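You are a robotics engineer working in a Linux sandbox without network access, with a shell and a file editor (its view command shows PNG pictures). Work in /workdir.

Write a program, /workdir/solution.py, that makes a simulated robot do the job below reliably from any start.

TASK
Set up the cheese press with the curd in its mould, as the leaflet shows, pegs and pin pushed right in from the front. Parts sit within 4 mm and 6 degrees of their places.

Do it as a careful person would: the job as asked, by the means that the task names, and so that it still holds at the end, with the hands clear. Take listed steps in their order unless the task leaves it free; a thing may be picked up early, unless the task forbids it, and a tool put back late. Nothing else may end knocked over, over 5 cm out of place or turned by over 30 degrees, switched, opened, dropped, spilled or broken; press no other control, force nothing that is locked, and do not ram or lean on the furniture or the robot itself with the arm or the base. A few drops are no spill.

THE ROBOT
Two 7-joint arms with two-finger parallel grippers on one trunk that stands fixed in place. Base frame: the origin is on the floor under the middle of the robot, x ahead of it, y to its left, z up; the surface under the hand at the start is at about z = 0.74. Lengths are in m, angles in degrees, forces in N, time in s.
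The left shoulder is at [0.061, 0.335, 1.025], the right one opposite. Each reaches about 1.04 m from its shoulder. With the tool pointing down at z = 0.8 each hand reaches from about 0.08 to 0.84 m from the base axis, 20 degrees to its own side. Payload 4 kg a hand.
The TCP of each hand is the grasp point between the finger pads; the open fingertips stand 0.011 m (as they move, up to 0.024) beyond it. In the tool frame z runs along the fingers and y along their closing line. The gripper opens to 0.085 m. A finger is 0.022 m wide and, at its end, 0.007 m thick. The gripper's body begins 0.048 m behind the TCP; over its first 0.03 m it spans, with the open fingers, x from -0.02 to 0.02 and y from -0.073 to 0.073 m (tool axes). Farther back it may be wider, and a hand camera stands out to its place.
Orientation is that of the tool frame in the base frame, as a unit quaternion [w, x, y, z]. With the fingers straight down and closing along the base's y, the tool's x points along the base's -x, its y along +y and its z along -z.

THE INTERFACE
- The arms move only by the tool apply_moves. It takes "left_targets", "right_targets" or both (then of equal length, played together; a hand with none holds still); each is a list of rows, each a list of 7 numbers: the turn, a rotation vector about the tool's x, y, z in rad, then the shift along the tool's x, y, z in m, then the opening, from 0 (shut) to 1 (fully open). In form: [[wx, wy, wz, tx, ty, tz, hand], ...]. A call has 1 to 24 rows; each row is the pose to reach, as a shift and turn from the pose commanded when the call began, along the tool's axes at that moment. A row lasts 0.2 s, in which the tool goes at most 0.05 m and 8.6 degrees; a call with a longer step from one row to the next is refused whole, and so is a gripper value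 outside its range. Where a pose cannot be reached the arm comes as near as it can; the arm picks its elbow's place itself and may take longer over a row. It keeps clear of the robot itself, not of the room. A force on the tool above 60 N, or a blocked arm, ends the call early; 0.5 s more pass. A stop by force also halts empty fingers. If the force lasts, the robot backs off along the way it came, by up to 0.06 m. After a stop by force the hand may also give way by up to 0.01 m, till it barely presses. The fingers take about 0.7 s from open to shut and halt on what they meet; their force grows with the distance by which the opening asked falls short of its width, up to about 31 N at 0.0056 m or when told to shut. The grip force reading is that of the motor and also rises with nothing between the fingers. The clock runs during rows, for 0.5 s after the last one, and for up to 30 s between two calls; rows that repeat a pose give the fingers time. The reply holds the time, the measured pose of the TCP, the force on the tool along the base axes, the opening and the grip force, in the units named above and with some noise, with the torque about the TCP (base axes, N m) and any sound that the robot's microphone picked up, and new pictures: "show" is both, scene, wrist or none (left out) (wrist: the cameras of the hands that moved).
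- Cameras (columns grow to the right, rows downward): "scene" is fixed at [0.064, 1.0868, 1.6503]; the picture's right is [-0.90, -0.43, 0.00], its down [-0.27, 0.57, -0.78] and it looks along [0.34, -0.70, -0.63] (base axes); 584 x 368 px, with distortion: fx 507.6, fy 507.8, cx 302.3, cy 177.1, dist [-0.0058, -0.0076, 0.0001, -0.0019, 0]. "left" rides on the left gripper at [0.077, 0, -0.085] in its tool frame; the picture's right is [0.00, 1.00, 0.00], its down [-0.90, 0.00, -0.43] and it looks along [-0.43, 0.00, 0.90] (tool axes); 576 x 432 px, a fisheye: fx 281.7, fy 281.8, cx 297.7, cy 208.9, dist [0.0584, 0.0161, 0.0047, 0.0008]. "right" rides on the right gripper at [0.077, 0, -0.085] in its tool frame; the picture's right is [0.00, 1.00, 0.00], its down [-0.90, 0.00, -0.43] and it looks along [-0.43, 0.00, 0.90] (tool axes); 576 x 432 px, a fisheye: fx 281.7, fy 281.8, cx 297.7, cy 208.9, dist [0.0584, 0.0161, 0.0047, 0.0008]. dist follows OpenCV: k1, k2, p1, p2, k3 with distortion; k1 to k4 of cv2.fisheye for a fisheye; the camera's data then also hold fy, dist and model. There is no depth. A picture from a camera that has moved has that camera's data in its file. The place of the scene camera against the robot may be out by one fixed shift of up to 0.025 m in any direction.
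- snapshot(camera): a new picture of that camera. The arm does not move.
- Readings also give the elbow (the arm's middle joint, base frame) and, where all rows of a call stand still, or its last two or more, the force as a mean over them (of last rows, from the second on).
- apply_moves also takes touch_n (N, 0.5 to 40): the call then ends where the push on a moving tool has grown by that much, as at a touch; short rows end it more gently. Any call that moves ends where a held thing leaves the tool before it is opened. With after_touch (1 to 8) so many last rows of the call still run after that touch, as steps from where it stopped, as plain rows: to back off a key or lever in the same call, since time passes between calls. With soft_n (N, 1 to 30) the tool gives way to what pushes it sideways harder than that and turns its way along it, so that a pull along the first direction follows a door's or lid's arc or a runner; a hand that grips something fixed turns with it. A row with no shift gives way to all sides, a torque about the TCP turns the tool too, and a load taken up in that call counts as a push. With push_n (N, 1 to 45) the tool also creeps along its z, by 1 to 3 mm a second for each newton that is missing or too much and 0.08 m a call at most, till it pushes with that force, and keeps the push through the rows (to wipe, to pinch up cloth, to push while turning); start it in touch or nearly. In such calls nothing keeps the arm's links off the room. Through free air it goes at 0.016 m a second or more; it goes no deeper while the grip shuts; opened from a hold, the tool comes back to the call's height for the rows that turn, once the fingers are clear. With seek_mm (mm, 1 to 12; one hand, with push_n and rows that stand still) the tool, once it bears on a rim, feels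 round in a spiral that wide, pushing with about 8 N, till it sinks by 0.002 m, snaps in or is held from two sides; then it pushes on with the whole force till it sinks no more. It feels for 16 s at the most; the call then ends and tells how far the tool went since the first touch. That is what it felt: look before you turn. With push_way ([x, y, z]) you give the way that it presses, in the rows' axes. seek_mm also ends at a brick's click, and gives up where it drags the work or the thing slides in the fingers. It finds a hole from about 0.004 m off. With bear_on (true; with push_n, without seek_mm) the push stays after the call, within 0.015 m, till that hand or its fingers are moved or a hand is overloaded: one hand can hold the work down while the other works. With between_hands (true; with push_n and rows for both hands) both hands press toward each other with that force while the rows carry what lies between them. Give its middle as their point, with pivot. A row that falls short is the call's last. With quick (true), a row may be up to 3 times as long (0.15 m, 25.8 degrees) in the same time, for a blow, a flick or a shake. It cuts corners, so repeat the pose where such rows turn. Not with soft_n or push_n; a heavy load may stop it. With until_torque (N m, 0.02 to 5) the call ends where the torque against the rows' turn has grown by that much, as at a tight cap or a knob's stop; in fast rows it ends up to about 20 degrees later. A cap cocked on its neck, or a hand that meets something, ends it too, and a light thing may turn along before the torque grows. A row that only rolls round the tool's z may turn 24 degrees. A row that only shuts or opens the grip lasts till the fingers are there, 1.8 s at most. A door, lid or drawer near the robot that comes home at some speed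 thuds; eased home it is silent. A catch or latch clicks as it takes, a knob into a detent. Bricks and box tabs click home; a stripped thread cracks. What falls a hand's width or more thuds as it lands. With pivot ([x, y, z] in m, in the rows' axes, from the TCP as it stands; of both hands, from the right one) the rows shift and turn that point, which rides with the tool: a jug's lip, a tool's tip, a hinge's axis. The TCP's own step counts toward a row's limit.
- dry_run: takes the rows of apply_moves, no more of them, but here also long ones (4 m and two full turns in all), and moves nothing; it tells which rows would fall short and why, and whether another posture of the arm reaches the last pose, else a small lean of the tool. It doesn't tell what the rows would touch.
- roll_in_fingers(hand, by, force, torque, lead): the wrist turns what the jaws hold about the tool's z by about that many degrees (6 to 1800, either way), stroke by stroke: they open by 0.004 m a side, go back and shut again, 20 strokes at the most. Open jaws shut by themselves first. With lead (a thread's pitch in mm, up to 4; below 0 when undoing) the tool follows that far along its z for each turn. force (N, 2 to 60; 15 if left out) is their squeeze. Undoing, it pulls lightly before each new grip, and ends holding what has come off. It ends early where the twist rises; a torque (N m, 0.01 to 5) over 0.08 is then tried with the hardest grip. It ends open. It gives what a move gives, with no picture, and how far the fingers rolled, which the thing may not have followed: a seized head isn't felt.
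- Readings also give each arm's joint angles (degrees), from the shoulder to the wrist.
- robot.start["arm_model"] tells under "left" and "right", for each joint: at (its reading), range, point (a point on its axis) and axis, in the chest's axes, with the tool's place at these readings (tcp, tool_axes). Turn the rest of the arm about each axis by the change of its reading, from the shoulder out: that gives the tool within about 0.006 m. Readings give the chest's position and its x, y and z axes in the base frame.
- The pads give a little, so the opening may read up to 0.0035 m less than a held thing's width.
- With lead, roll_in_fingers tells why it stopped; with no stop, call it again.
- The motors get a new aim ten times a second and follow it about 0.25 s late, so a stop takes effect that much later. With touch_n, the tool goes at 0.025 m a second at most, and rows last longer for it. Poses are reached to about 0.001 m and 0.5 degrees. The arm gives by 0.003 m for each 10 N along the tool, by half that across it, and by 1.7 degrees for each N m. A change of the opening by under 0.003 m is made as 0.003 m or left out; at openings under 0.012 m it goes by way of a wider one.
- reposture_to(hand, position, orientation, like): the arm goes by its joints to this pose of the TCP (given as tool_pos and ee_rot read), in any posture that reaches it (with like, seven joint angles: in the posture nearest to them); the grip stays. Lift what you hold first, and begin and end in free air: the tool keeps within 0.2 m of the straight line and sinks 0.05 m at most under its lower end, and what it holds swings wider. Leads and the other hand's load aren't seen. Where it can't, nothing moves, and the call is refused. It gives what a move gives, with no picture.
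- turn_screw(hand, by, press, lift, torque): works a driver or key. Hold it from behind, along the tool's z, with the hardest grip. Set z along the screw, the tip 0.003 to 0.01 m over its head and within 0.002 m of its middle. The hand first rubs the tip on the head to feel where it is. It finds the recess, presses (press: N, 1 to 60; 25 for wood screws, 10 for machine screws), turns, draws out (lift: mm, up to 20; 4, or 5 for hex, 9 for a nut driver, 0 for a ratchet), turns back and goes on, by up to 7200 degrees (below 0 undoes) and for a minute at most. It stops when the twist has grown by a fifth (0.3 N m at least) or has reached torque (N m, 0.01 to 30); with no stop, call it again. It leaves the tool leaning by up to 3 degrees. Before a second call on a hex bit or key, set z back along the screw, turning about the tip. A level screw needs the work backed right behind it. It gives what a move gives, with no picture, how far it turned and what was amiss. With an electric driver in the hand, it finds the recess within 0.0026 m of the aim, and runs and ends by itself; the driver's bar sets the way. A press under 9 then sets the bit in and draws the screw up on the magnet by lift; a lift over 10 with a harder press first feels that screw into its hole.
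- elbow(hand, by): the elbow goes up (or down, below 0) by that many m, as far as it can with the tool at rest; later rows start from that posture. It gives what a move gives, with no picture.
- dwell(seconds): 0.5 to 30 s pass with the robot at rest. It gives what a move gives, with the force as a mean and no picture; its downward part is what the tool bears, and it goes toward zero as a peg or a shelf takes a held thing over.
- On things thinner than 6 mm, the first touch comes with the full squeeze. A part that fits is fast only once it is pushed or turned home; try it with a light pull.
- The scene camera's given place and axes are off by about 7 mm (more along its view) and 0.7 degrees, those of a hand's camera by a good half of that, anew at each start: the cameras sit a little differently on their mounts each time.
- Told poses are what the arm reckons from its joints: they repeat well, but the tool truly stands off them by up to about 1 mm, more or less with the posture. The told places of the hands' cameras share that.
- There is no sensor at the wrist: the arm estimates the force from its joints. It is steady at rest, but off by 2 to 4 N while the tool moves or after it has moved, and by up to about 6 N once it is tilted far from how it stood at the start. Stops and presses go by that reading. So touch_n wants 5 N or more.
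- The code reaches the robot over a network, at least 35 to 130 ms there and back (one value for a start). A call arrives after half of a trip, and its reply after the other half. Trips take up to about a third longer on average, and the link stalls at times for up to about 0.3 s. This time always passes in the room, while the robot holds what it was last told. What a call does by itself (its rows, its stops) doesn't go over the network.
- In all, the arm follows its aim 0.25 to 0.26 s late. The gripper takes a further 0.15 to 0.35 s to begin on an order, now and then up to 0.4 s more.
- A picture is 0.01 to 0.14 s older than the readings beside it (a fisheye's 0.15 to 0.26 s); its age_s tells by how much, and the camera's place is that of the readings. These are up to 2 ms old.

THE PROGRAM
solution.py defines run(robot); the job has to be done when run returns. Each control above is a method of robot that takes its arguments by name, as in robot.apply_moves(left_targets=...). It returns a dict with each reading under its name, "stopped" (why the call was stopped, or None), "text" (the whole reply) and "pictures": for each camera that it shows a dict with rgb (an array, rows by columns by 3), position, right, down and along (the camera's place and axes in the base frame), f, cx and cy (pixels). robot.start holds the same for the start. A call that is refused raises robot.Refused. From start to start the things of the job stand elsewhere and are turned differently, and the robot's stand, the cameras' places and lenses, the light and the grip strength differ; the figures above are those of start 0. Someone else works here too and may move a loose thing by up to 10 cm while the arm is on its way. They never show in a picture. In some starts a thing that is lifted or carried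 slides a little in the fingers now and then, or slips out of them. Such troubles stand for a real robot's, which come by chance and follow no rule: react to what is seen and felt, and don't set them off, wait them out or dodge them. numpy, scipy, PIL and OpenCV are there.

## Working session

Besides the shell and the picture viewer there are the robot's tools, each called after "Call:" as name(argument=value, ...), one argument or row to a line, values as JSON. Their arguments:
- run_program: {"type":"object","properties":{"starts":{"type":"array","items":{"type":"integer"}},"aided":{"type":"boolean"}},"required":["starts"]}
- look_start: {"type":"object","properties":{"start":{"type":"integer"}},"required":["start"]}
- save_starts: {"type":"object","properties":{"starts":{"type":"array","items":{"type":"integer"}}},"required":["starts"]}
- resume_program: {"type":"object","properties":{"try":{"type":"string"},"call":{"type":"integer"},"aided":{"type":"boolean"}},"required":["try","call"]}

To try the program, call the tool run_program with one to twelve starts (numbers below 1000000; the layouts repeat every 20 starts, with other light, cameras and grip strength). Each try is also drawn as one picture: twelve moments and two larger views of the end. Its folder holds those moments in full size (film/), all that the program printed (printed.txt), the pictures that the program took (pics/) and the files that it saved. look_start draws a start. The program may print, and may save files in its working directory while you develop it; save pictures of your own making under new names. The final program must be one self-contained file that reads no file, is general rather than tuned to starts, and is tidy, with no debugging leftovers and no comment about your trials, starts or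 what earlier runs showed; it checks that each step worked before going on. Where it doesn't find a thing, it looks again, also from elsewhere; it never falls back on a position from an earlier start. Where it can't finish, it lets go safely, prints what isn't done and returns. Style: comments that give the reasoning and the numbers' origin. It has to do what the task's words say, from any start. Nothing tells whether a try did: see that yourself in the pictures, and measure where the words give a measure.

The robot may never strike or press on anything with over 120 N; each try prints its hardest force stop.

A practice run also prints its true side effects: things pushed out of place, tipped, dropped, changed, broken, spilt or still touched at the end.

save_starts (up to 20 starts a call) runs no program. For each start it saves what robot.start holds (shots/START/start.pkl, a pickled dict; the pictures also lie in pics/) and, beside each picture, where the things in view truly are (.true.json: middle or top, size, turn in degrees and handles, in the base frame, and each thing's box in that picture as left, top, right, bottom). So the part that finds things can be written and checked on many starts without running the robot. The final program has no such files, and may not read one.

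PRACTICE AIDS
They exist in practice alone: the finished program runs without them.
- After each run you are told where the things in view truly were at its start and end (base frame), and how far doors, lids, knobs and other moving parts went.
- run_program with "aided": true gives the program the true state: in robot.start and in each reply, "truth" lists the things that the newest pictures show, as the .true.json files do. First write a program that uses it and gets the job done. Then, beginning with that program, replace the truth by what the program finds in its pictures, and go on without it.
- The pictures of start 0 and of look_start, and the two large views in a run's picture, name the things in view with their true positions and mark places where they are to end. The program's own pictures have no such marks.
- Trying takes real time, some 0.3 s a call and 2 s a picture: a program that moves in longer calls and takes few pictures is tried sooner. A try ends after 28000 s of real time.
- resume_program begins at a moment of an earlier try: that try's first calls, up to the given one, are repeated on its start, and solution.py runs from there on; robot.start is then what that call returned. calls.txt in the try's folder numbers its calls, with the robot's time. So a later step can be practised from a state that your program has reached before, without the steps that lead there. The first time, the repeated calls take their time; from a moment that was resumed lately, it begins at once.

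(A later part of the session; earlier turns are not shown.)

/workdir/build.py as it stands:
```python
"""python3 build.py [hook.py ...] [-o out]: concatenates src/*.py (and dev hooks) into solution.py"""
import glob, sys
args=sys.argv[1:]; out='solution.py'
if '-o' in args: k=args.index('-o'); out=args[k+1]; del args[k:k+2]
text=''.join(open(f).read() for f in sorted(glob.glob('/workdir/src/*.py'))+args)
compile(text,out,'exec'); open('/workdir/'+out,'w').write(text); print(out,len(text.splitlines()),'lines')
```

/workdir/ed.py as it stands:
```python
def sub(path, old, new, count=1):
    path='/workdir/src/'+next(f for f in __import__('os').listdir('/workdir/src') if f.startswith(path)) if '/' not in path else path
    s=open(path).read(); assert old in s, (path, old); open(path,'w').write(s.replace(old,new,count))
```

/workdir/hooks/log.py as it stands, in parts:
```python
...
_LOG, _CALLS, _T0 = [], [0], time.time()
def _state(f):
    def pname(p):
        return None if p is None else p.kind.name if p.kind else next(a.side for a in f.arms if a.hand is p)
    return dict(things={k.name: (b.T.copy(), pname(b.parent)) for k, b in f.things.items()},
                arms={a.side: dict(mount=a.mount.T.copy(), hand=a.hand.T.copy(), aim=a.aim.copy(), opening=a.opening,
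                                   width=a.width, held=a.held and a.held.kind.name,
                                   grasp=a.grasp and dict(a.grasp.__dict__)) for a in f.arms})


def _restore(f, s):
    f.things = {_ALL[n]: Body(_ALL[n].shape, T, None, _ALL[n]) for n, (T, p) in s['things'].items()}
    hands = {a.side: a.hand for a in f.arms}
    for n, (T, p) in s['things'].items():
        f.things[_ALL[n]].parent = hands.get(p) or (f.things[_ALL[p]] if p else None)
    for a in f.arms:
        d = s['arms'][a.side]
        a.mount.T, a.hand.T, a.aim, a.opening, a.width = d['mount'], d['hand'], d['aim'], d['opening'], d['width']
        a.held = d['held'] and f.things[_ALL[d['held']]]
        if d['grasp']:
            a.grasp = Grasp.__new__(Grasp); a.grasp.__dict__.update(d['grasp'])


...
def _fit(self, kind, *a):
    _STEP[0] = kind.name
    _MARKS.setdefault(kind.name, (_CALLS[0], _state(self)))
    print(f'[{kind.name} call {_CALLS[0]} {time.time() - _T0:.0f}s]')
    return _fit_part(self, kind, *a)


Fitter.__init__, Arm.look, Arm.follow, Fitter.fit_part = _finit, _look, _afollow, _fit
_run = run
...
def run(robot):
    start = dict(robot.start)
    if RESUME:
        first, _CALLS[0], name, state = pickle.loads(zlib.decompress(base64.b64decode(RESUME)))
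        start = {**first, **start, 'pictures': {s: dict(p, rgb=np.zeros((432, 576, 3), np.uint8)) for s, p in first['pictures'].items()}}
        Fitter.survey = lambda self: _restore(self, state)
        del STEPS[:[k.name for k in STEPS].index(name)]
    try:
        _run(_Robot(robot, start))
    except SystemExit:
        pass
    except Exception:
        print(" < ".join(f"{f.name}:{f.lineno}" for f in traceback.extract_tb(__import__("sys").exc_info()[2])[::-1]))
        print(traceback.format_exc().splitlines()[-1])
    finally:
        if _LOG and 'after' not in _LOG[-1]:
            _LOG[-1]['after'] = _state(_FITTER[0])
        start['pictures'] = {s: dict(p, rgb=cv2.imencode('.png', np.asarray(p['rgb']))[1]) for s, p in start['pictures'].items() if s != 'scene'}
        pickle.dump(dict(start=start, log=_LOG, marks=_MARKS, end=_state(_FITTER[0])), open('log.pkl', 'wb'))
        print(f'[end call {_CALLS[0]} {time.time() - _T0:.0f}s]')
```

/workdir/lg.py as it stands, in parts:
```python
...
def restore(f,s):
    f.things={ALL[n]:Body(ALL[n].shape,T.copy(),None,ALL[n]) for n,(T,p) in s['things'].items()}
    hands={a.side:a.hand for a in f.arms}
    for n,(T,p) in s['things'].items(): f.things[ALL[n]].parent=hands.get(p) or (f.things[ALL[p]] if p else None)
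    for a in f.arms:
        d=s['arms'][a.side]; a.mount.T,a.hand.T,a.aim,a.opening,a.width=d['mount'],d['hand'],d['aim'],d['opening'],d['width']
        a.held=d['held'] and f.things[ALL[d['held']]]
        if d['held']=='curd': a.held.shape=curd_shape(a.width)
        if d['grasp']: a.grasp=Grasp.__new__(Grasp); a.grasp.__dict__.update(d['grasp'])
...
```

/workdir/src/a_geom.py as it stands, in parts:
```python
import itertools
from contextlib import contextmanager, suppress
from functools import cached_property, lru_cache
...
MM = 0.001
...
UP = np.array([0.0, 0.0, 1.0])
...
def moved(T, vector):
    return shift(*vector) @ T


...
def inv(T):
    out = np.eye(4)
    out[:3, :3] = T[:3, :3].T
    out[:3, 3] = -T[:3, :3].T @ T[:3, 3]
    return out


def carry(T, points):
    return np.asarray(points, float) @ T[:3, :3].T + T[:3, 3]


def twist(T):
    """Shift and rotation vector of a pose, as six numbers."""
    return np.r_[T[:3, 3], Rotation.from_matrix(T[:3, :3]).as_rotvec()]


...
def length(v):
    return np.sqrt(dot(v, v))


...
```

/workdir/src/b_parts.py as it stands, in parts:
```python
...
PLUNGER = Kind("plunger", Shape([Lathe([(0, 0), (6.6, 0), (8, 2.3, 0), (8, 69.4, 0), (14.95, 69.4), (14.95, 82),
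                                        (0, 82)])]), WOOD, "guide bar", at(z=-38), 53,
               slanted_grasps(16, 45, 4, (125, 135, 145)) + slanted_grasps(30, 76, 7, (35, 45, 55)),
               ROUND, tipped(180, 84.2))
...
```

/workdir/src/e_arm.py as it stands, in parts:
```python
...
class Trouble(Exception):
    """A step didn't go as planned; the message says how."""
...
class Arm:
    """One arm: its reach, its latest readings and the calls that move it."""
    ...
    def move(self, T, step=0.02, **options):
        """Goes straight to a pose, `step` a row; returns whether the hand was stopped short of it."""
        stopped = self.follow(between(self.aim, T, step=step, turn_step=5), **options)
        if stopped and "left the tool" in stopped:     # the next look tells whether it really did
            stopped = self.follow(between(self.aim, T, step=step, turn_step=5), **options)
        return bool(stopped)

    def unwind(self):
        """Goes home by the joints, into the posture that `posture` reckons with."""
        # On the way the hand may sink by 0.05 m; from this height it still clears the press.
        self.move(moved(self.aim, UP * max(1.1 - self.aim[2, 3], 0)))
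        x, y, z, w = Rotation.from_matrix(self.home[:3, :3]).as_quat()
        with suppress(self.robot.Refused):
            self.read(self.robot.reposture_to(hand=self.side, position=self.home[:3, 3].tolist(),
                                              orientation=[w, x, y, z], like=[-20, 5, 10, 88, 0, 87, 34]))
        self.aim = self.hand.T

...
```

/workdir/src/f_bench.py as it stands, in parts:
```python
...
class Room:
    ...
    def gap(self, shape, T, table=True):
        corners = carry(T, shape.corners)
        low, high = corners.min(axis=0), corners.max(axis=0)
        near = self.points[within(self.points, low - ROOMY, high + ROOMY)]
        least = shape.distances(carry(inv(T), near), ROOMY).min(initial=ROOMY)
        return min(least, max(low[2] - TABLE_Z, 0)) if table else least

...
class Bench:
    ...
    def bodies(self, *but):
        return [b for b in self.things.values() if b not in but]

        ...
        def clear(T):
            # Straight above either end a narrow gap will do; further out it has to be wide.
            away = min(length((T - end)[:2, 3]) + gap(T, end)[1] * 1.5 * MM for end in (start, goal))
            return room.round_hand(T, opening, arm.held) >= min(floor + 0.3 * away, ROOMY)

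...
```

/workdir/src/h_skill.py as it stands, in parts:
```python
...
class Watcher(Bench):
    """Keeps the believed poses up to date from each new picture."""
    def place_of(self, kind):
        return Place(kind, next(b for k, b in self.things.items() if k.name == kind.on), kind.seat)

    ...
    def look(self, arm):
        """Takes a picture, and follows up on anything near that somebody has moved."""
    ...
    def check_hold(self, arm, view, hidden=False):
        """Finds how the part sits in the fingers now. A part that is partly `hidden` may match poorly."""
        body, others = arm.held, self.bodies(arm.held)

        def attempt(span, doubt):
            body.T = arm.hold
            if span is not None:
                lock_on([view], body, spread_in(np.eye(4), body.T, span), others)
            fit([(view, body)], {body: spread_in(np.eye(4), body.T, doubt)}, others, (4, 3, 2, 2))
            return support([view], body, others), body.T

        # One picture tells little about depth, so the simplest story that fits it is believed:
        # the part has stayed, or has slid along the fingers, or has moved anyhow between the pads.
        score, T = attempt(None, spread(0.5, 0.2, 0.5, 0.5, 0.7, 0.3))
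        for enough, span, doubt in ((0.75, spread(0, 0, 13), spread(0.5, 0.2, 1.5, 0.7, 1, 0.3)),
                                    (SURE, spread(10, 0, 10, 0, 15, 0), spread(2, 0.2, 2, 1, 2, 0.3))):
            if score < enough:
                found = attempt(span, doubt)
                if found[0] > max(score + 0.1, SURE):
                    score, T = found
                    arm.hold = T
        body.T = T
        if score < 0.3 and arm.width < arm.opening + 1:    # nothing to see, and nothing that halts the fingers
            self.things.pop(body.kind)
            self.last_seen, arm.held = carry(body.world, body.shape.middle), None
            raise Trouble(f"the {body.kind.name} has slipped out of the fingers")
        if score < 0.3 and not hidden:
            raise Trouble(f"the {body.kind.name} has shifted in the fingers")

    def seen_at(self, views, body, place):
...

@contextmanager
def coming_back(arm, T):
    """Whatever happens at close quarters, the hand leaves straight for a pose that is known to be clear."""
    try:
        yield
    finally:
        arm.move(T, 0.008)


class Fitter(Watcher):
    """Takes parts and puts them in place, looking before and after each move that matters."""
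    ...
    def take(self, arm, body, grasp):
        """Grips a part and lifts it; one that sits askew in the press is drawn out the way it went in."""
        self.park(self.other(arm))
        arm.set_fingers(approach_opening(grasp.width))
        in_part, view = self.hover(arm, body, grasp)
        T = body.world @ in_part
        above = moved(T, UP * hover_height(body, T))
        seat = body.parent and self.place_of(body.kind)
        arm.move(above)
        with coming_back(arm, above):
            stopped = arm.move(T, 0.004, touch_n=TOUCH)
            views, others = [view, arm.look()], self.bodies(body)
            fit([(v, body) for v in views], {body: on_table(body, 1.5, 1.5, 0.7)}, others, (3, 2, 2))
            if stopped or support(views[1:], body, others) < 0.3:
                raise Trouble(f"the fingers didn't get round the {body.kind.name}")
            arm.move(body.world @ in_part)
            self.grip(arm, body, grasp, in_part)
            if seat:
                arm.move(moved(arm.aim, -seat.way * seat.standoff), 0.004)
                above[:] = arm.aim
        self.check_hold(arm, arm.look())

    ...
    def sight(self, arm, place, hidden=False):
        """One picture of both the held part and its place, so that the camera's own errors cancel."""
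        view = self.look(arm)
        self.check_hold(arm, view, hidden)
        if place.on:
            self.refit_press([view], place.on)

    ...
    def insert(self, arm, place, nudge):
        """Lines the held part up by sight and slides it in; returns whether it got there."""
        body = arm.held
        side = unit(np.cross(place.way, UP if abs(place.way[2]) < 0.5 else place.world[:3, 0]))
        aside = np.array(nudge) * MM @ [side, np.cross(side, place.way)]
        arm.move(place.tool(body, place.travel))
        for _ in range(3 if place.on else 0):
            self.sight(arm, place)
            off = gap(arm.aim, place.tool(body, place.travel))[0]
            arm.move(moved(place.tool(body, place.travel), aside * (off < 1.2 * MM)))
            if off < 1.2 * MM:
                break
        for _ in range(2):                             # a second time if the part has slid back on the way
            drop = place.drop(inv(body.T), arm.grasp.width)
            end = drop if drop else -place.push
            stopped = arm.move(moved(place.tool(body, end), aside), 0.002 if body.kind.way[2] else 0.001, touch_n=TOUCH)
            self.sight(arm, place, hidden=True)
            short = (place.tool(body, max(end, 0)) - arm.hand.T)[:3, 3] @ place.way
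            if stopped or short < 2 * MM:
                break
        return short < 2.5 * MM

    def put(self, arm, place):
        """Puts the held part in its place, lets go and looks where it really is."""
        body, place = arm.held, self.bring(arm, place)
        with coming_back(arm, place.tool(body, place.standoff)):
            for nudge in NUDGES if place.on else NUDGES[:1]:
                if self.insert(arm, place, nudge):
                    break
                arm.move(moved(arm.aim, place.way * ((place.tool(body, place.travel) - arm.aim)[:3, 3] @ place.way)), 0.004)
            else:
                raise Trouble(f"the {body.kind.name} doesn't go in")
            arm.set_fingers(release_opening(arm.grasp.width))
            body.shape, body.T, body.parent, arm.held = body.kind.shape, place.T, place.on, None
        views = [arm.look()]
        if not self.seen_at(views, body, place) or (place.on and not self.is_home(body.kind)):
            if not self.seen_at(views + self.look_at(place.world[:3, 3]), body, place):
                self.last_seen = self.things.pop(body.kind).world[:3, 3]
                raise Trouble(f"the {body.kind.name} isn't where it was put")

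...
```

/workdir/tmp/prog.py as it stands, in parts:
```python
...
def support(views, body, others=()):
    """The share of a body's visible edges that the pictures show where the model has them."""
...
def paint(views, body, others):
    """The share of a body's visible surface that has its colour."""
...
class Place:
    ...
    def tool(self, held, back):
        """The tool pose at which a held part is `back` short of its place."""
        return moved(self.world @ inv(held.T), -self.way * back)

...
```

```bash
cd /workdir && cat > tmp/e3.py <<'EOF'
from ed import sub
sub('h','''@contextmanager
def coming_back(arm, T):
    """Whatever happens at close quarters, the hand leaves straight for a pose that is known to be clear."""
    try:
        yield
    finally:
        arm.move(T, 0.008)


''','')
sub('a','contextmanager, ','')
sub('e','''    def unwind(self):''','''    def withdraw(self, direction, T):
        """Goes straight along `direction` until it is level with the pose T."""
        distance = (T - self.aim)[:3, 3] @ direction
        if distance > MM:
            self.move(moved(self.aim, direction * distance), 0.006)

    def unwind(self):''')
sub('h','''        seat = body.parent and self.place_of(body.kind)
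        arm.move(above)
        with coming_back(arm, above):
''','''        seat = body.parent and self.place_of(body.kind)
        arm.move(above)
        try:
''')
sub('h','''                arm.move(moved(arm.aim, -seat.way * seat.standoff), 0.004)
                above[:] = arm.aim
''','''                arm.withdraw(-seat.way, moved(T, -seat.way * seat.standoff))
        finally:
            arm.withdraw(UP, above)
''')
sub('h','''        arm.move(place.tool(body, place.travel))
        for _ in range(3 if place.on else 0):
            self.sight(arm, place)
            off = gap(arm.aim, place.tool(body, place.travel))[0]
            arm.move(moved(place.tool(body, place.travel), aside * (off < 1.2 * MM)))
            if off < 1.2 * MM:
                break
''','''        for _ in range(3 if place.on else 0):
            arm.move(place.tool(body, place.travel))
            self.sight(arm, place)
            if gap(arm.aim, place.tool(body, place.travel))[0] < 1.2 * MM:
                break
        arm.move(moved(place.tool(body, place.travel), aside))
''')
sub('h','''        with coming_back(arm, place.tool(body, place.standoff)):
''','''        outside = place.tool(body, place.standoff)
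        try:
''')
sub('h','''                arm.move(moved(arm.aim, place.way * ((place.tool(body, place.travel) - arm.aim)[:3, 3] @ place.way)), 0.004)
''','''                arm.withdraw(-place.way, place.tool(body, place.travel))
''')
sub('h','''place.T, place.on, None
        views = [arm.look()]''','''place.T, place.on, None
        finally:
            arm.withdraw(-place.way, outside)
        views = [arm.look()]''')
sub('h','''        if score < 0.3 and not hidden:
            raise Trouble(f"the {body.kind.name} has shifted in the fingers")
''','''        if score < 0.3 and not hidden:
            raise Trouble(f"the {body.kind.name} has shifted in the fingers")
''')
h='/workdir/hooks/log.py'
sub(h,"width=a.width, held=","width=a.width, hold=a.hold, held=")
sub(h,"        a.held = d['held'] and","        a.hold = d.get('hold')\n        a.held = d['held'] and")
sub('/workdir/lg.py',"        a.held=d['held'] and","        a.hold=d.get('hold')\n        a.held=d['held'] and")
sub(h,"""    print(f'[{kind.name} call {_CALLS[0]} {time.time() - _T0:.0f}s]')
""","""    print(f'\\n[{kind.name} c{_CALLS[0]} L{len(_LOG)}]', end=' ')
""")
sub(h,"Fitter.__init__, Arm.look,","""def _six(T):
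    return '(' + ' '.join(f'{v:.1f}' for v in twist(T) * [1e3, 1e3, 1e3, 57.3, 57.3, 57.3]).replace('-0.0', '0').replace('0.0', '0') + ')'


_take, _hold, _seen, _insert = Fitter.take, Watcher.check_hold, Watcher.seen_at, Fitter.insert


def _dtake(self, arm, body, grasp):
    print(f'{arm.side[0]}{body.kind.grasps.index(grasp)}', end=' ')
    return _take(self, arm, body, grasp)


def _dhold(self, arm, view, hidden=False):
    body, before = arm.held, arm.hold
    try:
        _hold(self, arm, view, hidden)
    finally:
        s = support([view], body, self.bodies(body))
        c = np.array([0, 0, 0.012]); D = body.T @ inv(before); D[:3, 3] = carry(D, c) - c
        if arm.hold is not before or s < 0.45 or length(D[:3, 3]) > 0.001:
            print(f"L{len(_LOG) - 1}{'SLID' if arm.hold is not before else 'hold'}{_six(D)}{s:.2f}", end=' ')


def _dseen(self, views, body, place):
    ok = _seen(self, views, body, place)
    o = self.bodies(body)
    print(f"seen{'' if ok else '-NOT'}{_six(inv(place.T) @ body.T)}{support(views, body, o):.2f}/{paint(views, body, o):.2f}", end=' ')
    return ok


def _dinsert(self, arm, place, nudge):
    ok = _insert(self, arm, place, nudge)
    print(f"in{'' if ok else '-NOT'}:{(place.tool(arm.held, 0) - arm.hand.T)[:3, 3] @ place.way * 1e3:.1f}", end=' ')
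    return ok


Fitter.take, Watcher.check_hold, Watcher.seen_at, Fitter.insert = _dtake, _dhold, _dseen, _dinsert
Fitter.__init__, Arm.look,""")
sub(h,"print(f'[end call","print(f'\\n[end call")
EOF
export OMP_NUM_THREADS=1 OPENBLAS_NUM_THREADS=1 PYTHONPATH=$PYTHONPATH:/workdir; python3 tmp/e3.py && sed -i 's/for _ in range(8):\n            try/XX/' src/h_skill.py && cat > hooks/few.py <<'EOF'

_advance, _N = Fitter.advance, {}
def _few(self, kind):
    _N[kind] = _N.get(kind, 0) + 1
    if _N[kind] > 3 + (kind is PLUNGER):
        raise SystemExit
    return _advance(self, kind)
Fitter.advance = _few
EOF
python3 build.py hooks/log.py hooks/few.py
```

```text
solution.py 1793 lines
```

Call:
run_program(
  starts=[1,4],
)

```text
start 1: the program ran to its end; ended at 285 s after 156 calls; force stops 0; side effects: none; picture: runs/033_start1/film.png
truly, at the start (base frame, m): cheese press frame middle [0.536, 0.017, 0.858], turned -89.0 degrees; whey cup middle [0.631, 0.275, 0.755], turned -14.0 degrees; drip pan middle [0.502, 0.503, 0.748], turned -127.0 degrees; cheese mould middle [0.669, 0.383, 0.765], turned -143.0 degrees; mould liner middle [0.398, 0.309, 0.769], turned -48.0 degrees; curd round middle [0.72, 0.147, 0.757], turned 126.0 degrees; mould follower middle [0.604, -0.247, 0.757], turned -95.0 degrees; guide bar middle [0.445, -0.276, 0.748], turned 92.0 degrees; locking peg middle [0.519, -0.213, 0.747], turned -103.0 degrees; locking peg middle [0.523, -0.31, 0.747], turned -102.0 degrees; plunger middle [0.665, -0.349, 0.781], turned -56.0 degrees; press lever middle [0.335, -0.252, 0.772], turned -93.0 degrees; pivot pin middle [0.543, -0.347, 0.747], turned -89.0 degrees; large press weight middle [0.554, -0.409, 0.748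], turned 25.0 degrees; small press weight middle [0.699, -0.216, 0.747], turned -124.0 degrees; curd saucer middle [0.52, 0.255, 0.744], turned -90.0 degrees
truly, at the end (base frame, m): cheese press frame middle [0.536, 0.017, 0.858], turned -89.0 degrees; whey cup middle [0.475, 0.07, 0.775], turned -88.0 degrees; drip pan middle [0.553, 0.073, 0.802], turned -89.0 degrees; cheese mould middle [0.569, 0.074, 0.823], turned -97.0 degrees; mould liner middle [0.57, 0.074, 0.831], turned -47.0 degrees; curd round middle [0.572, 0.074, 0.823], turned -128.0 degrees; mould follower middle [0.604, -0.247, 0.757], turned -95.0 degrees; guide bar middle [0.445, -0.276, 0.748], turned 92.0 degrees; locking peg middle [0.519, -0.213, 0.747], turned -103.0 degrees; locking peg middle [0.523, -0.31, 0.747], turned -102.0 degrees; plunger middle [0.665, -0.349, 0.781], turned -56.0 degrees; press lever middle [0.335, -0.252, 0.772], turned -93.0 degrees; pivot pin middle [0.543, -0.347, 0.747], turned -89.0 degrees; large press weight middle [0.554, -0.409, 0.748], turned 25.0 degrees; small press weight middle [0.699, -0.216, 0.747], turned -124.0 degrees; curd saucer middle [0.52, 0.255, 0.744], turned -90.0 degrees

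[whey cup c30 L8] l0 in:0.0 seen(-0.1 0.1 -0.2 0.1 0.2 0)0.72/0.63 
[drip pan c53 L15] l1 in:0.2 seen(-0.1 0.8 0.2 -0.3 -0.1 -0.3)0.63/0.43 
[mould c77 L22] l0 in:0.4 seen(0 -0.5 0.1 -0.3 0.4 0)0.75/0.19 
[liner c100 L29] l0 in:4.1 seen(0 -0.4 -0.3 -0.1 0.2 0)0.73/0.84 
[curd c124 L36] l2 in:47.4 seen(2.2 -0.9 4.4 4.9 3.5 -0.1)0.66/0.00 seen(-0.1 -0.8 -1.3 3.0 2.7 0.1)0.57/0.00 Trying again: no hand can get at the curd.
Trying again: no hand can get at the curd.

[end call 156 368s]

start 4: the program ran to its end; ended at 360 s after 205 calls; force stops 0; side effects: none; picture: runs/033_start4/film.png
truly, at the start (base frame, m): cheese press frame middle [0.492, -0.09, 0.858], turned -87.0 degrees; whey cup middle [0.358, 0.21, 0.755], turned -12.0 degrees; drip pan middle [0.414, 0.392, 0.748], turned -150.0 degrees; cheese mould middle [0.565, 0.337, 0.765], turned -62.0 degrees; mould liner middle [0.629, 0.213, 0.769], turned 78.0 degrees; curd round middle [0.723, 0.047, 0.757], turned -17.0 degrees; mould follower middle [0.652, -0.108, 0.757], turned 75.0 degrees; guide bar middle [0.382, -0.437, 0.748], turned 91.0 degrees; locking peg middle [0.335, -0.242, 0.747], turned -102.0 degrees; locking peg middle [0.499, -0.32, 0.747], turned -115.0 degrees; plunger middle [0.562, -0.317, 0.781], turned -77.0 degrees; press lever middle [0.315, -0.051, 0.772], turned 104.0 degrees; pivot pin middle [0.487, -0.435, 0.747], turned -114.0 degrees; large press weight middle [0.659, -0.43, 0.748], turned -135.0 degrees; small press weight middle [0.59, -0.574, 0.747], turned 35.0 degrees; leaflet middle [0.819, -0.383, 0.873], turned -87.0 degrees
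truly, at the end (base frame, m): cheese press frame middle [0.492, -0.09, 0.858], turned -87.0 degrees; whey cup middle [0.43, -0.04, 0.775], turned -12.0 degrees; drip pan middle [0.507, -0.034, 0.802], turned -86.0 degrees; cheese mould middle [0.521, -0.033, 0.823], turned -14.0 degrees; mould liner middle [0.52, -0.033, 0.831], turned 81.0 degrees; curd round middle [0.697, 0.108, 0.757], turned -46.0 degrees; mould follower middle [0.652, -0.108, 0.757], turned 75.0 degrees; guide bar middle [0.382, -0.437, 0.748], turned 91.0 degrees; locking peg middle [0.335, -0.242, 0.747], turned -102.0 degrees; locking peg middle [0.499, -0.32, 0.747], turned -115.0 degrees; plunger middle [0.562, -0.317, 0.781], turned -77.0 degrees; press lever middle [0.315, -0.051, 0.772], turned 104.0 degrees; pivot pin middle [0.487, -0.435, 0.747], turned -114.0 degrees; large press weight middle [0.659, -0.43, 0.748], turned -135.0 degrees; small press weight middle [0.59, -0.574, 0.747], turned 35.0 degrees; curd saucer middle [0.47, 0.205, 0.744], turned -90.0 degrees

[whey cup c30 L8] r0 L11hold(0 0 -0.1 0.1 -0.1 0)0.32 L12hold(0.1 0 -0.1 0.1 -0.1 0)0.32 L13hold(0.2 0 0.1 0.1 0 0)0.35 in-NOT:2.6 L14hold(0.1 0 0 0.1 0 0)0.32 L15hold(0.2 0 0.1 0.1 -0.1 0)0.37 in-NOT:2.6 L16hold(0.1 0 0.1 0.1 -0.1 0)0.33 L17hold(0.2 0.1 0.1 0.2 0 0)0.38 in-NOT:2.8 L18hold(0.1 0 0.1 0.1 0 0)0.33 L19hold(0.2 0 0.1 0.1 0 0)0.36 in-NOT:3.4 L20hold(0.1 0 0 0 0 0)0.34 L21hold(0.1 0 0.1 0.1 -0.1 0)0.36 in-NOT:2.7 Trying again: the whey cup doesn't go in.
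L22hold(0.1 0 0 0 0 0)0.31 L23hold(0.1 0.1 -0.1 0.1 -0.2 0)0.32 L24hold(0.1 0 0 0.1 -0.1 0)0.29 L25hold(0 0 0.1 0 0 0)0.36 in:0.8 seen(-0.6 -2.2 0 0 0 0)0.75/0.69 r0 L30hold(0.1 0.1 0 0.1 -0.1 0)0.38 L31hold(0.1 0.1 0 0 -0.2 0)0.39 L32hold(0.2 0 0.1 -0.1 -0.1 0)0.39 in:1.3 seen(-0.2 1.2 0.3 -0.2 -0.1 0)0.71/0.56 
[drip pan c111 L34] l1 L36hold(0.1 0 0 0.1 0.3 0)0.44 in:-0.2 seen(0 0 0.2 -0.3 -0.2 -0.1)0.65/0.39 
[mould c137 L41] l0 in:0.1 seen(-0.3 0.3 0 -0.2 0.2 0)0.67/0.19 
[liner c160 L48] l0 L51SLID(0 0.1 -3.1 0 0.1 0)0.63 in:6.5 seen(0.1 0.5 -0.3 -0.1 0.3 0)0.71/0.86 
[curd c184 L55] l2 Trying again: the left arm was stopped on its way: stopped in row 15 (left hand): the held thing left the tool; the commanded pose is now the measured one.
L58hold(-0.1 0 0 0 0.1 0)0.09 Trying again: the curd has slipped out of the fingers.
seen(5.7 -5.7 -5.3 4.7 3.8 0)0.38/0.00 
[end call 205 464s]
```

```bash
cd /workdir && export OMP_NUM_THREADS=1 OPENBLAS_NUM_THREADS=1 PYTHONPATH=$PYTHONPATH:/workdir; python3 lg.py 033_start4; python3 lg.py 033_start4 8 9 10 11 12 13 -s 2 -c 150,130,450,400; cp tmp/a.png tmp/b.png; python3 lg.py 033_start1;  python3 lg.py 033_start1 41 42 43 44 -s 1.5 -c 150,60,450,400
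```

```text
survey: 0r@7:look_round 1r@10:look_round 2r@13:look_round 3r@16:look_round 4l@21:look_round 5l@24:look_round 6l@27:look_round 7l@30:look_round 
whey cup: 8r@37:hover 9r@40:take 10r@44:take 11r@47:sight 12r@49:sight 13r@52:sight 14r@55:sight 15r@58:sight 16r@61:sight 17r@64:sight 18r@67:sight 19r@70:sight 20r@73:sight 21r@76:sight 22r@79:set_down 23r@82:sight 24r@85:sight 25r@87:sight 26r@90:put 27r@93:hover 28r@96:take 29r@100:take 30r@103:sight 31r@105:sight 32r@108:sight 33r@111:put 
drip pan: 34l@118:hover 35l@121:take 36l@125:take 37l@129:sight 38l@131:sight 39l@134:sight 40l@137:put 
mould: 41l@141:hover 42l@144:take 43l@148:take 44l@152:sight 45l@154:sight 46l@157:sight 47l@160:put 
liner: 48l@164:hover 49l@167:take 50l@171:take 51l@175:sight 52l@177:sight 53l@181:sight 54l@184:put 
curd: 55l@188:hover 56l@191:take 57l@196:take 58l@199:set_down 59l@202:look_at 60l@205:look_at 

survey: 0r@7:look_round 1r@10:look_round 2r@13:look_round 3r@16:look_round 4l@21:look_round 5l@24:look_round 6l@27:look_round 7l@30:look_round 
whey cup: 8l@34:hover 9l@37:take 10l@41:take 11l@45:sight 12l@47:sight 13l@50:sight 14l@53:put 
drip pan: 15l@58:hover 16l@61:take 17l@65:take 18l@69:sight 19l@71:sight 20l@74:sight 21l@77:put 
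mould: 22l@81:hover 23l@84:take 24l@88:take 25l@92:sight 26l@94:sight 27l@97:sight 28l@100:put 
liner: 29l@104:hover 30l@107:take 31l@111:take 32l@115:sight 33l@117:sight 34l@121:sight 35l@124:put 
curd: 36l@128:hover 37l@131:take 38l@136:take 39l@140:sight 40l@142:sight 41l@145:sight 42l@148:put 43l@152:look_at 44l@156:look_at 
```

View /workdir/tmp/b.png

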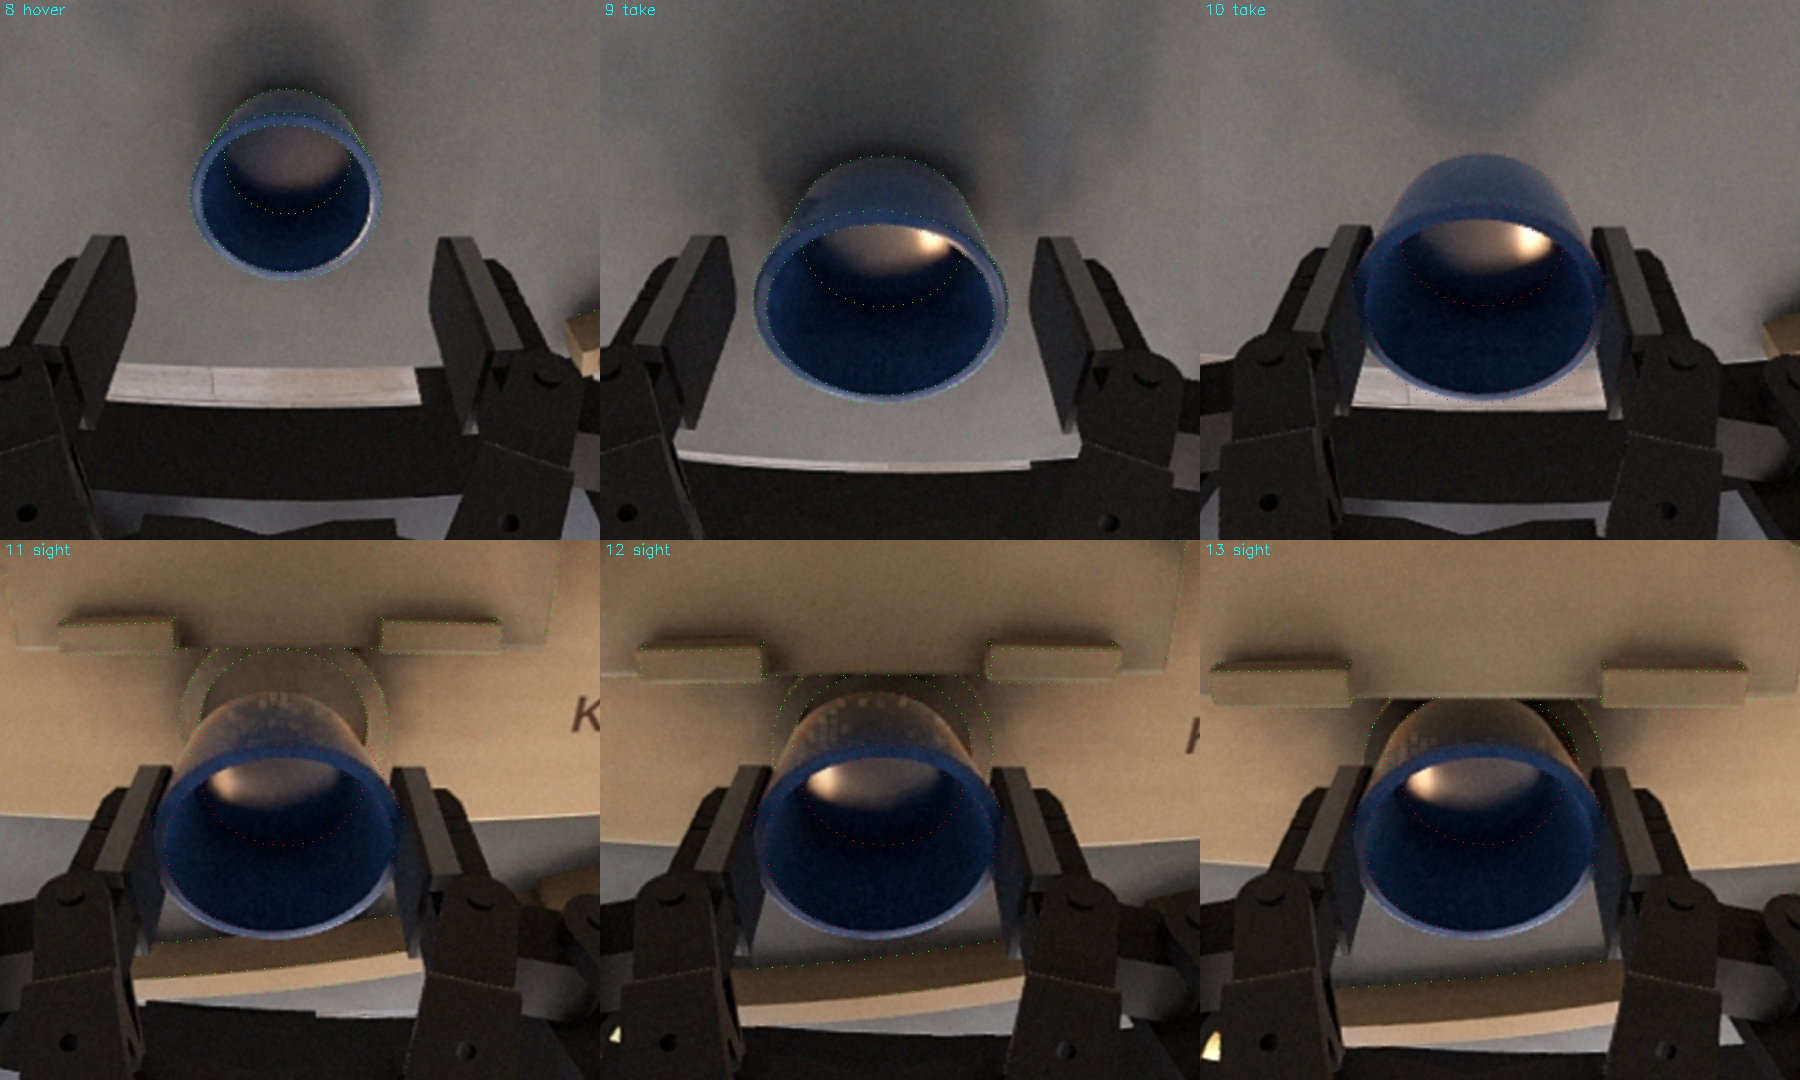

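View /workdir/tmp/a.png

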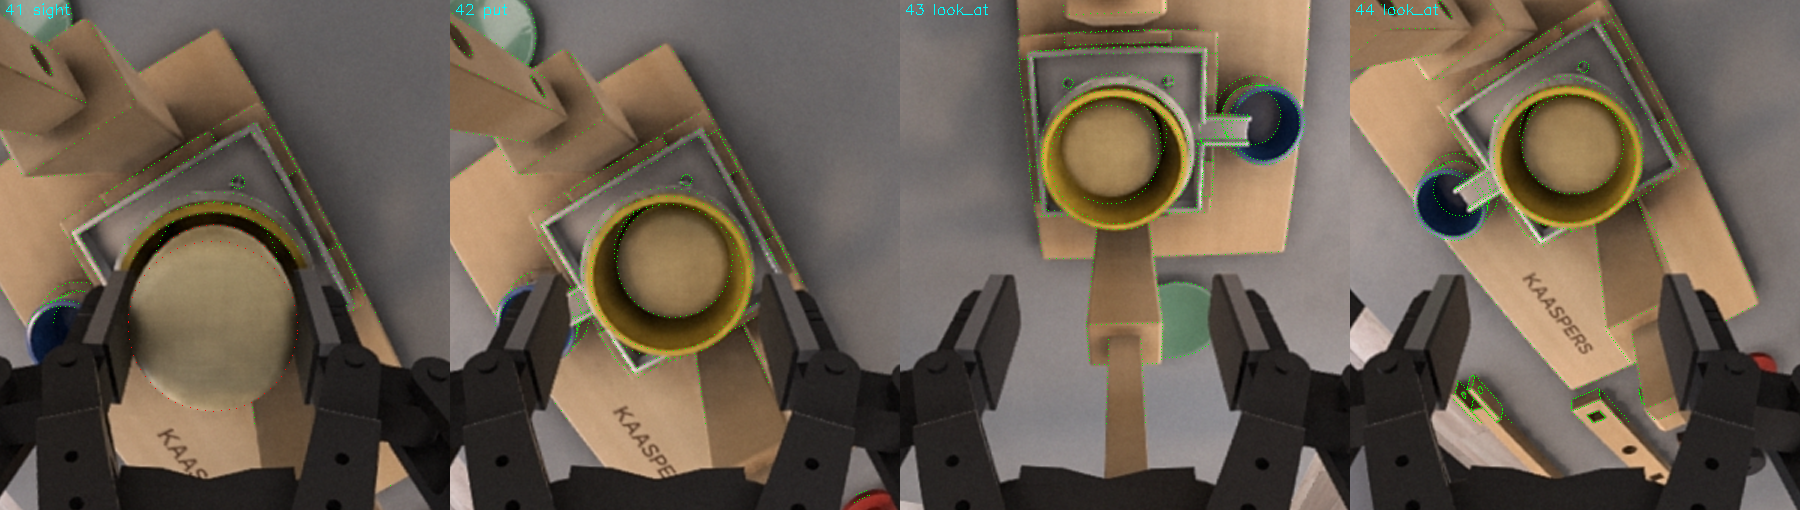

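```bash
cd /workdir && sed -n '/^4[4-9] /p;/^5[0-9] /p;/^10[3-9] /p' runs/033_start4/trace.txt | cut -c1-230; sed -n '/^19[1-9] /p' runs/033_start4/trace.txt | cut -c1-260; grep -c . runs/033_start4/trace.txt; grep touch_n runs/033_start1/trace.txt | cut -c1-200
```

```text
44 t=106 r _afollow<look<_look<take 3 [0. 0. 0.] {'show': 'wrist'} pos [357.6 209.5 816.4] F [1.3, -0.7, 0.4] w 50.4 g 18.3  
46 t=111 r _afollow<travel<bring<put 19 [ 70.4 248.6  -0.3]  pos [428.9 -38.3 817.4] F [1.5, -1.9, -0.2] w 49.9 g 17.2  
47 t=113 r _afollow<look<_look<look 3 [0. 0. 0.] {'show': 'wrist'} pos [427.9 -39.3 817.2] F [0.9, -1.1, -0.3] w 49.9 g 16.6  
48 t=114 r _afollow<move<insert<_dinsert 1 [ 0.8 -0.4 12. ]  pos [429.3 -39.3 805.3] F [2.1, -1.4, -0.1] w 49.9 g 16.6  
49 t=115 r _afollow<look<_look<look 3 [0. 0. 0.] {'show': 'wrist'} pos [429.3 -39.1 805.3] F [2.1, -1.3, -0.2] w 49.9 g 17.4  
50 t=116 r _afollow<move<insert<_dinsert 1 [-0.5 -0.3  0.5]  pos [428.3 -38.5 805.2] F [2.0, -0.7, -1.4] w 49.9 g 17.5  
51 t=118 r _afollow<move<insert<_dinsert 8 [-0.1 -0.  15.5] {'touch_n': 7.0} pos [428.7 -38.8 793.7] F [0.6, -1.4, 2.8] w 49.9 g 16.9 stopped in row 8 (right hand): the force on the tool changed by as much as was asked; the comman
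52 t=119 r _afollow<look<_look<look 3 [0. 0. 0.] {'show': 'wrist'} pos [428.7 -38.8 793.7] F [0.5, -1.4, 2.6] w 49.9 g 17.6  
53 t=120 r _afollow<move<withdraw<put 2 [  0.    0.  -11.4]  pos [428.1 -38.9 805.5] F [0.5, -0.5, 0.0] w 49.9 g 16.9  
54 t=121 r _afollow<move<insert<_dinsert 1 [ 0.2 -0.   0. ]  pos [428.1 -38.9 805.1] F [0.5, -0.5, 0.0] w 49.9 g 17.2  
55 t=122 r _afollow<look<_look<look 3 [0. 0. 0.] {'show': 'wrist'} pos [428.1 -38.9 805.2] F [0.5, -0.5, 0.0] w 49.9 g 17.6  
56 t=123 r _afollow<move<insert<_dinsert 1 [-0.7 -0.1  0.1]  pos [428.1 -39.  805.1] F [0.9, -0.7, 0.8] w 49.9 g 17.2  
57 t=125 r _afollow<move<insert<_dinsert 8 [-0.1 -0.  15.5] {'touch_n': 7.0} pos [428.  -39.  793.8] F [0.9, 0.6, 2.1] w 49.9 g 16.9 stopped in row 8 (right hand): the force on the tool changed by as much as was asked; the command
58 t=126 r _afollow<look<_look<look 3 [0. 0. 0.] {'show': 'wrist'} pos [428.2 -38.9 793.9] F [0.9, 0.5, 1.6] w 49.9 g 17.0  
59 t=128 r _afollow<move<withdraw<put 2 [  0.1   0.1 -11.4]  pos [427.9 -38.8 805.9] F [0.8, -0.5, 1.7] w 49.9 g 17.1  
103 t=192 r _afollow<look<_look<look 3 [0. 0. 0.] {'show': 'wrist'} pos [429.3 -37.6 817. ] F [3.2, -0.4, 0.3] w 49.7 g 17.8  
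104 t=193 r _afollow<move<insert<_dinsert 1 [-0.6  0.9 12.4]  pos [428.7 -39.2 804.1] F [3.7, -0.2, -0.1] w 49.7 g 17.5  
105 t=194 r _afollow<look<_look<look 3 [0. 0. 0.] {'show': 'wrist'} pos [428.7 -39.  804.3] F [3.7, -0.1, -0.1] w 49.7 g 17.5  
106 t=195 r _afollow<move<insert<_dinsert 1 [ 0.1 -0.1 -0.5]  pos [428.6 -38.7 805.2] F [0.9, 1.0, 0.3] w 49.7 g 17.1  
107 t=198 r _afollow<move<insert<_dinsert 8 [-0.1 -0.  15.5] {'touch_n': 7.0} pos [428.9 -38.4 792.3] F [-0.3, 0.5, 5.3] w 49.7 g 18.1  
108 t=199 r _afollow<look<_look<look 3 [0. 0. 0.] {'show': 'wrist'} pos [429.  -38.3 792.3] F [0.0, 0.8, 4.9] w 49.7 g 18.1  
109 t=201 r _afollow<set_fingers<put<advance 2 [0. 0. 0.]  pos [428.9 -38.4 792.3] F [0.9, 2.0, -1.2] w 60.7 g 0.0  
191 t=336 l _afollow<look<_look<take 3 [0. 0. 0.] {'show': 'wrist'} pos [723.1  48.1 771.3] F [0.8, -1.5, 0.8] w 69.6 g 0.0  
192 t=337 l _afollow<move<take<_dtake 1 [-0.4  0.2  0.2]  pos [722.9  47.8 771.1] F [-0.3, 0.2, 0.7] w 69.6 g 0.1  
193 t=339 l _afollow<set_fingers<grip<take 2 [0. 0. 0.]  pos [722.7  47.7 771.1] F [0.8, -0.4, -1.1] w 57.6 g 0.0  
194 t=340 l _afollow<set_fingers<grip<take 2 [0. 0. 0.]  pos [722.7  47.8 771.7] F [-0.2, 0.3, 1.2] w 49.2 g 1.2  
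195 t=342 l _afollow<move<withdraw<take 8 [ 13.9   0.  -42.9]  pos [722.2  47.3 816.1] F [-1.1, -0.2, -0.9] w 49.2 g 1.5  
196 t=343 l _afollow<look<_look<take 3 [0. 0. 0.] {'show': 'wrist'} pos [721.8  47.5 816. ] F [-1.8, 0.7, -0.4] w 49.2 g 1.2  
198 t=347 l _afollow<travel<bring<put 22 [  -9.2  158.  -187.7]  pos [648.3  17.7 990.7] F [0.2, -0.1, 0.1] w 48.5 g 0.1 stopped in row 15 (left hand): the held thing left the tool; the commanded pose is now the measured one ['heard: thud']
199 t=348 l _afollow<look<_look<set_down 3 [0. 0. 0.] {'show': 'wrist'} pos [648.3  17.8 990.6] F [-1.2, 1.0, 0.0] w 48.5 g 0.1  
180
36 t=87 l _afollow<move<take<_dtake 12 [ 0.  0. 45.] {'touch_n': 7.0} pos [631.  274.6 770.8] F [0.8, -0.5, -0.1] w 67.2 g 0.0  
49 t=107 l _afollow<move<insert<_dinsert 8 [-0.   0.  15.5] {'touch_n': 7.0} pos [474.4  69.9 791.9] F [-0.4, 0.6, 2.4] w 49.9 g 19.4  
60 t=126 l _afollow<move<take<_dtake 12 [ 0.  0. 45.] {'touch_n': 7.0} pos [551.8 465.8 768.4] F [0.2, -0.2, -1.1] w 19.6 g 0.0  
73 t=146 l _afollow<move<insert<_dinsert 8 [ 0.1 -0.1 14.5] {'touch_n': 7.0} pos [615.3  72.9 822.5] F [-0.8, 0.9, 2.8] w 2.8 g 20.4  
83 t=164 l _afollow<move<take<_dtake 12 [ 0.  0. 45.] {'touch_n': 7.0} pos [668.4 382.4 784.1] F [-1.0, 0.5, -0.2] w 84.9 g 0.0  
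96 t=185 l _afollow<move<insert<_dinsert 11 [-0.1 -0.  21.5] {'touch_n': 7.0} pos [567.9  72.8 842.5] F [-0.2, 0.7, 1.3] w 74.7 g 22.6  
106 t=202 l _afollow<move<take<_dtake 12 [ 0.  0. 45.] {'touch_n': 7.0} pos [397.1 308.  799.8] F [-0.2, 1.0, -0.1] w 84.9 g 0.0  
119 t=224 l _afollow<move<insert<_dinsert 22 [ 0.1 -0.1 43.2] {'touch_n': 7.0} pos [568.1  73.4 872.2] F [0.4, 0.6, -2.3] w 67.6 g 24.3  
120 t=226 l _afollow<move<insert<_dinsert 3 [ 0.  -0.   5.9] {'touch_n': 7.0} pos [568.1  73.3 866.5] F [-0.1, 0.3, -2.3] w 67.6 g 24.3  
130 t=242 l _afollow<move<take<_dtake 12 [-13.9   0.   42.8] {'touch_n': 7.0} pos [719.  147.7 770.2] F [0.2, -0.5, -0.8] w 69.7 g 0.0  
144 t=264 l _afollow<move<insert<_dinsert 9 [-5.1 -0.  15.7] {'touch_n': 7.0} pos [567.5  72.3 885.7] F [-0.2, 0.0, -1.0] w 49.2 g 1.1  
```

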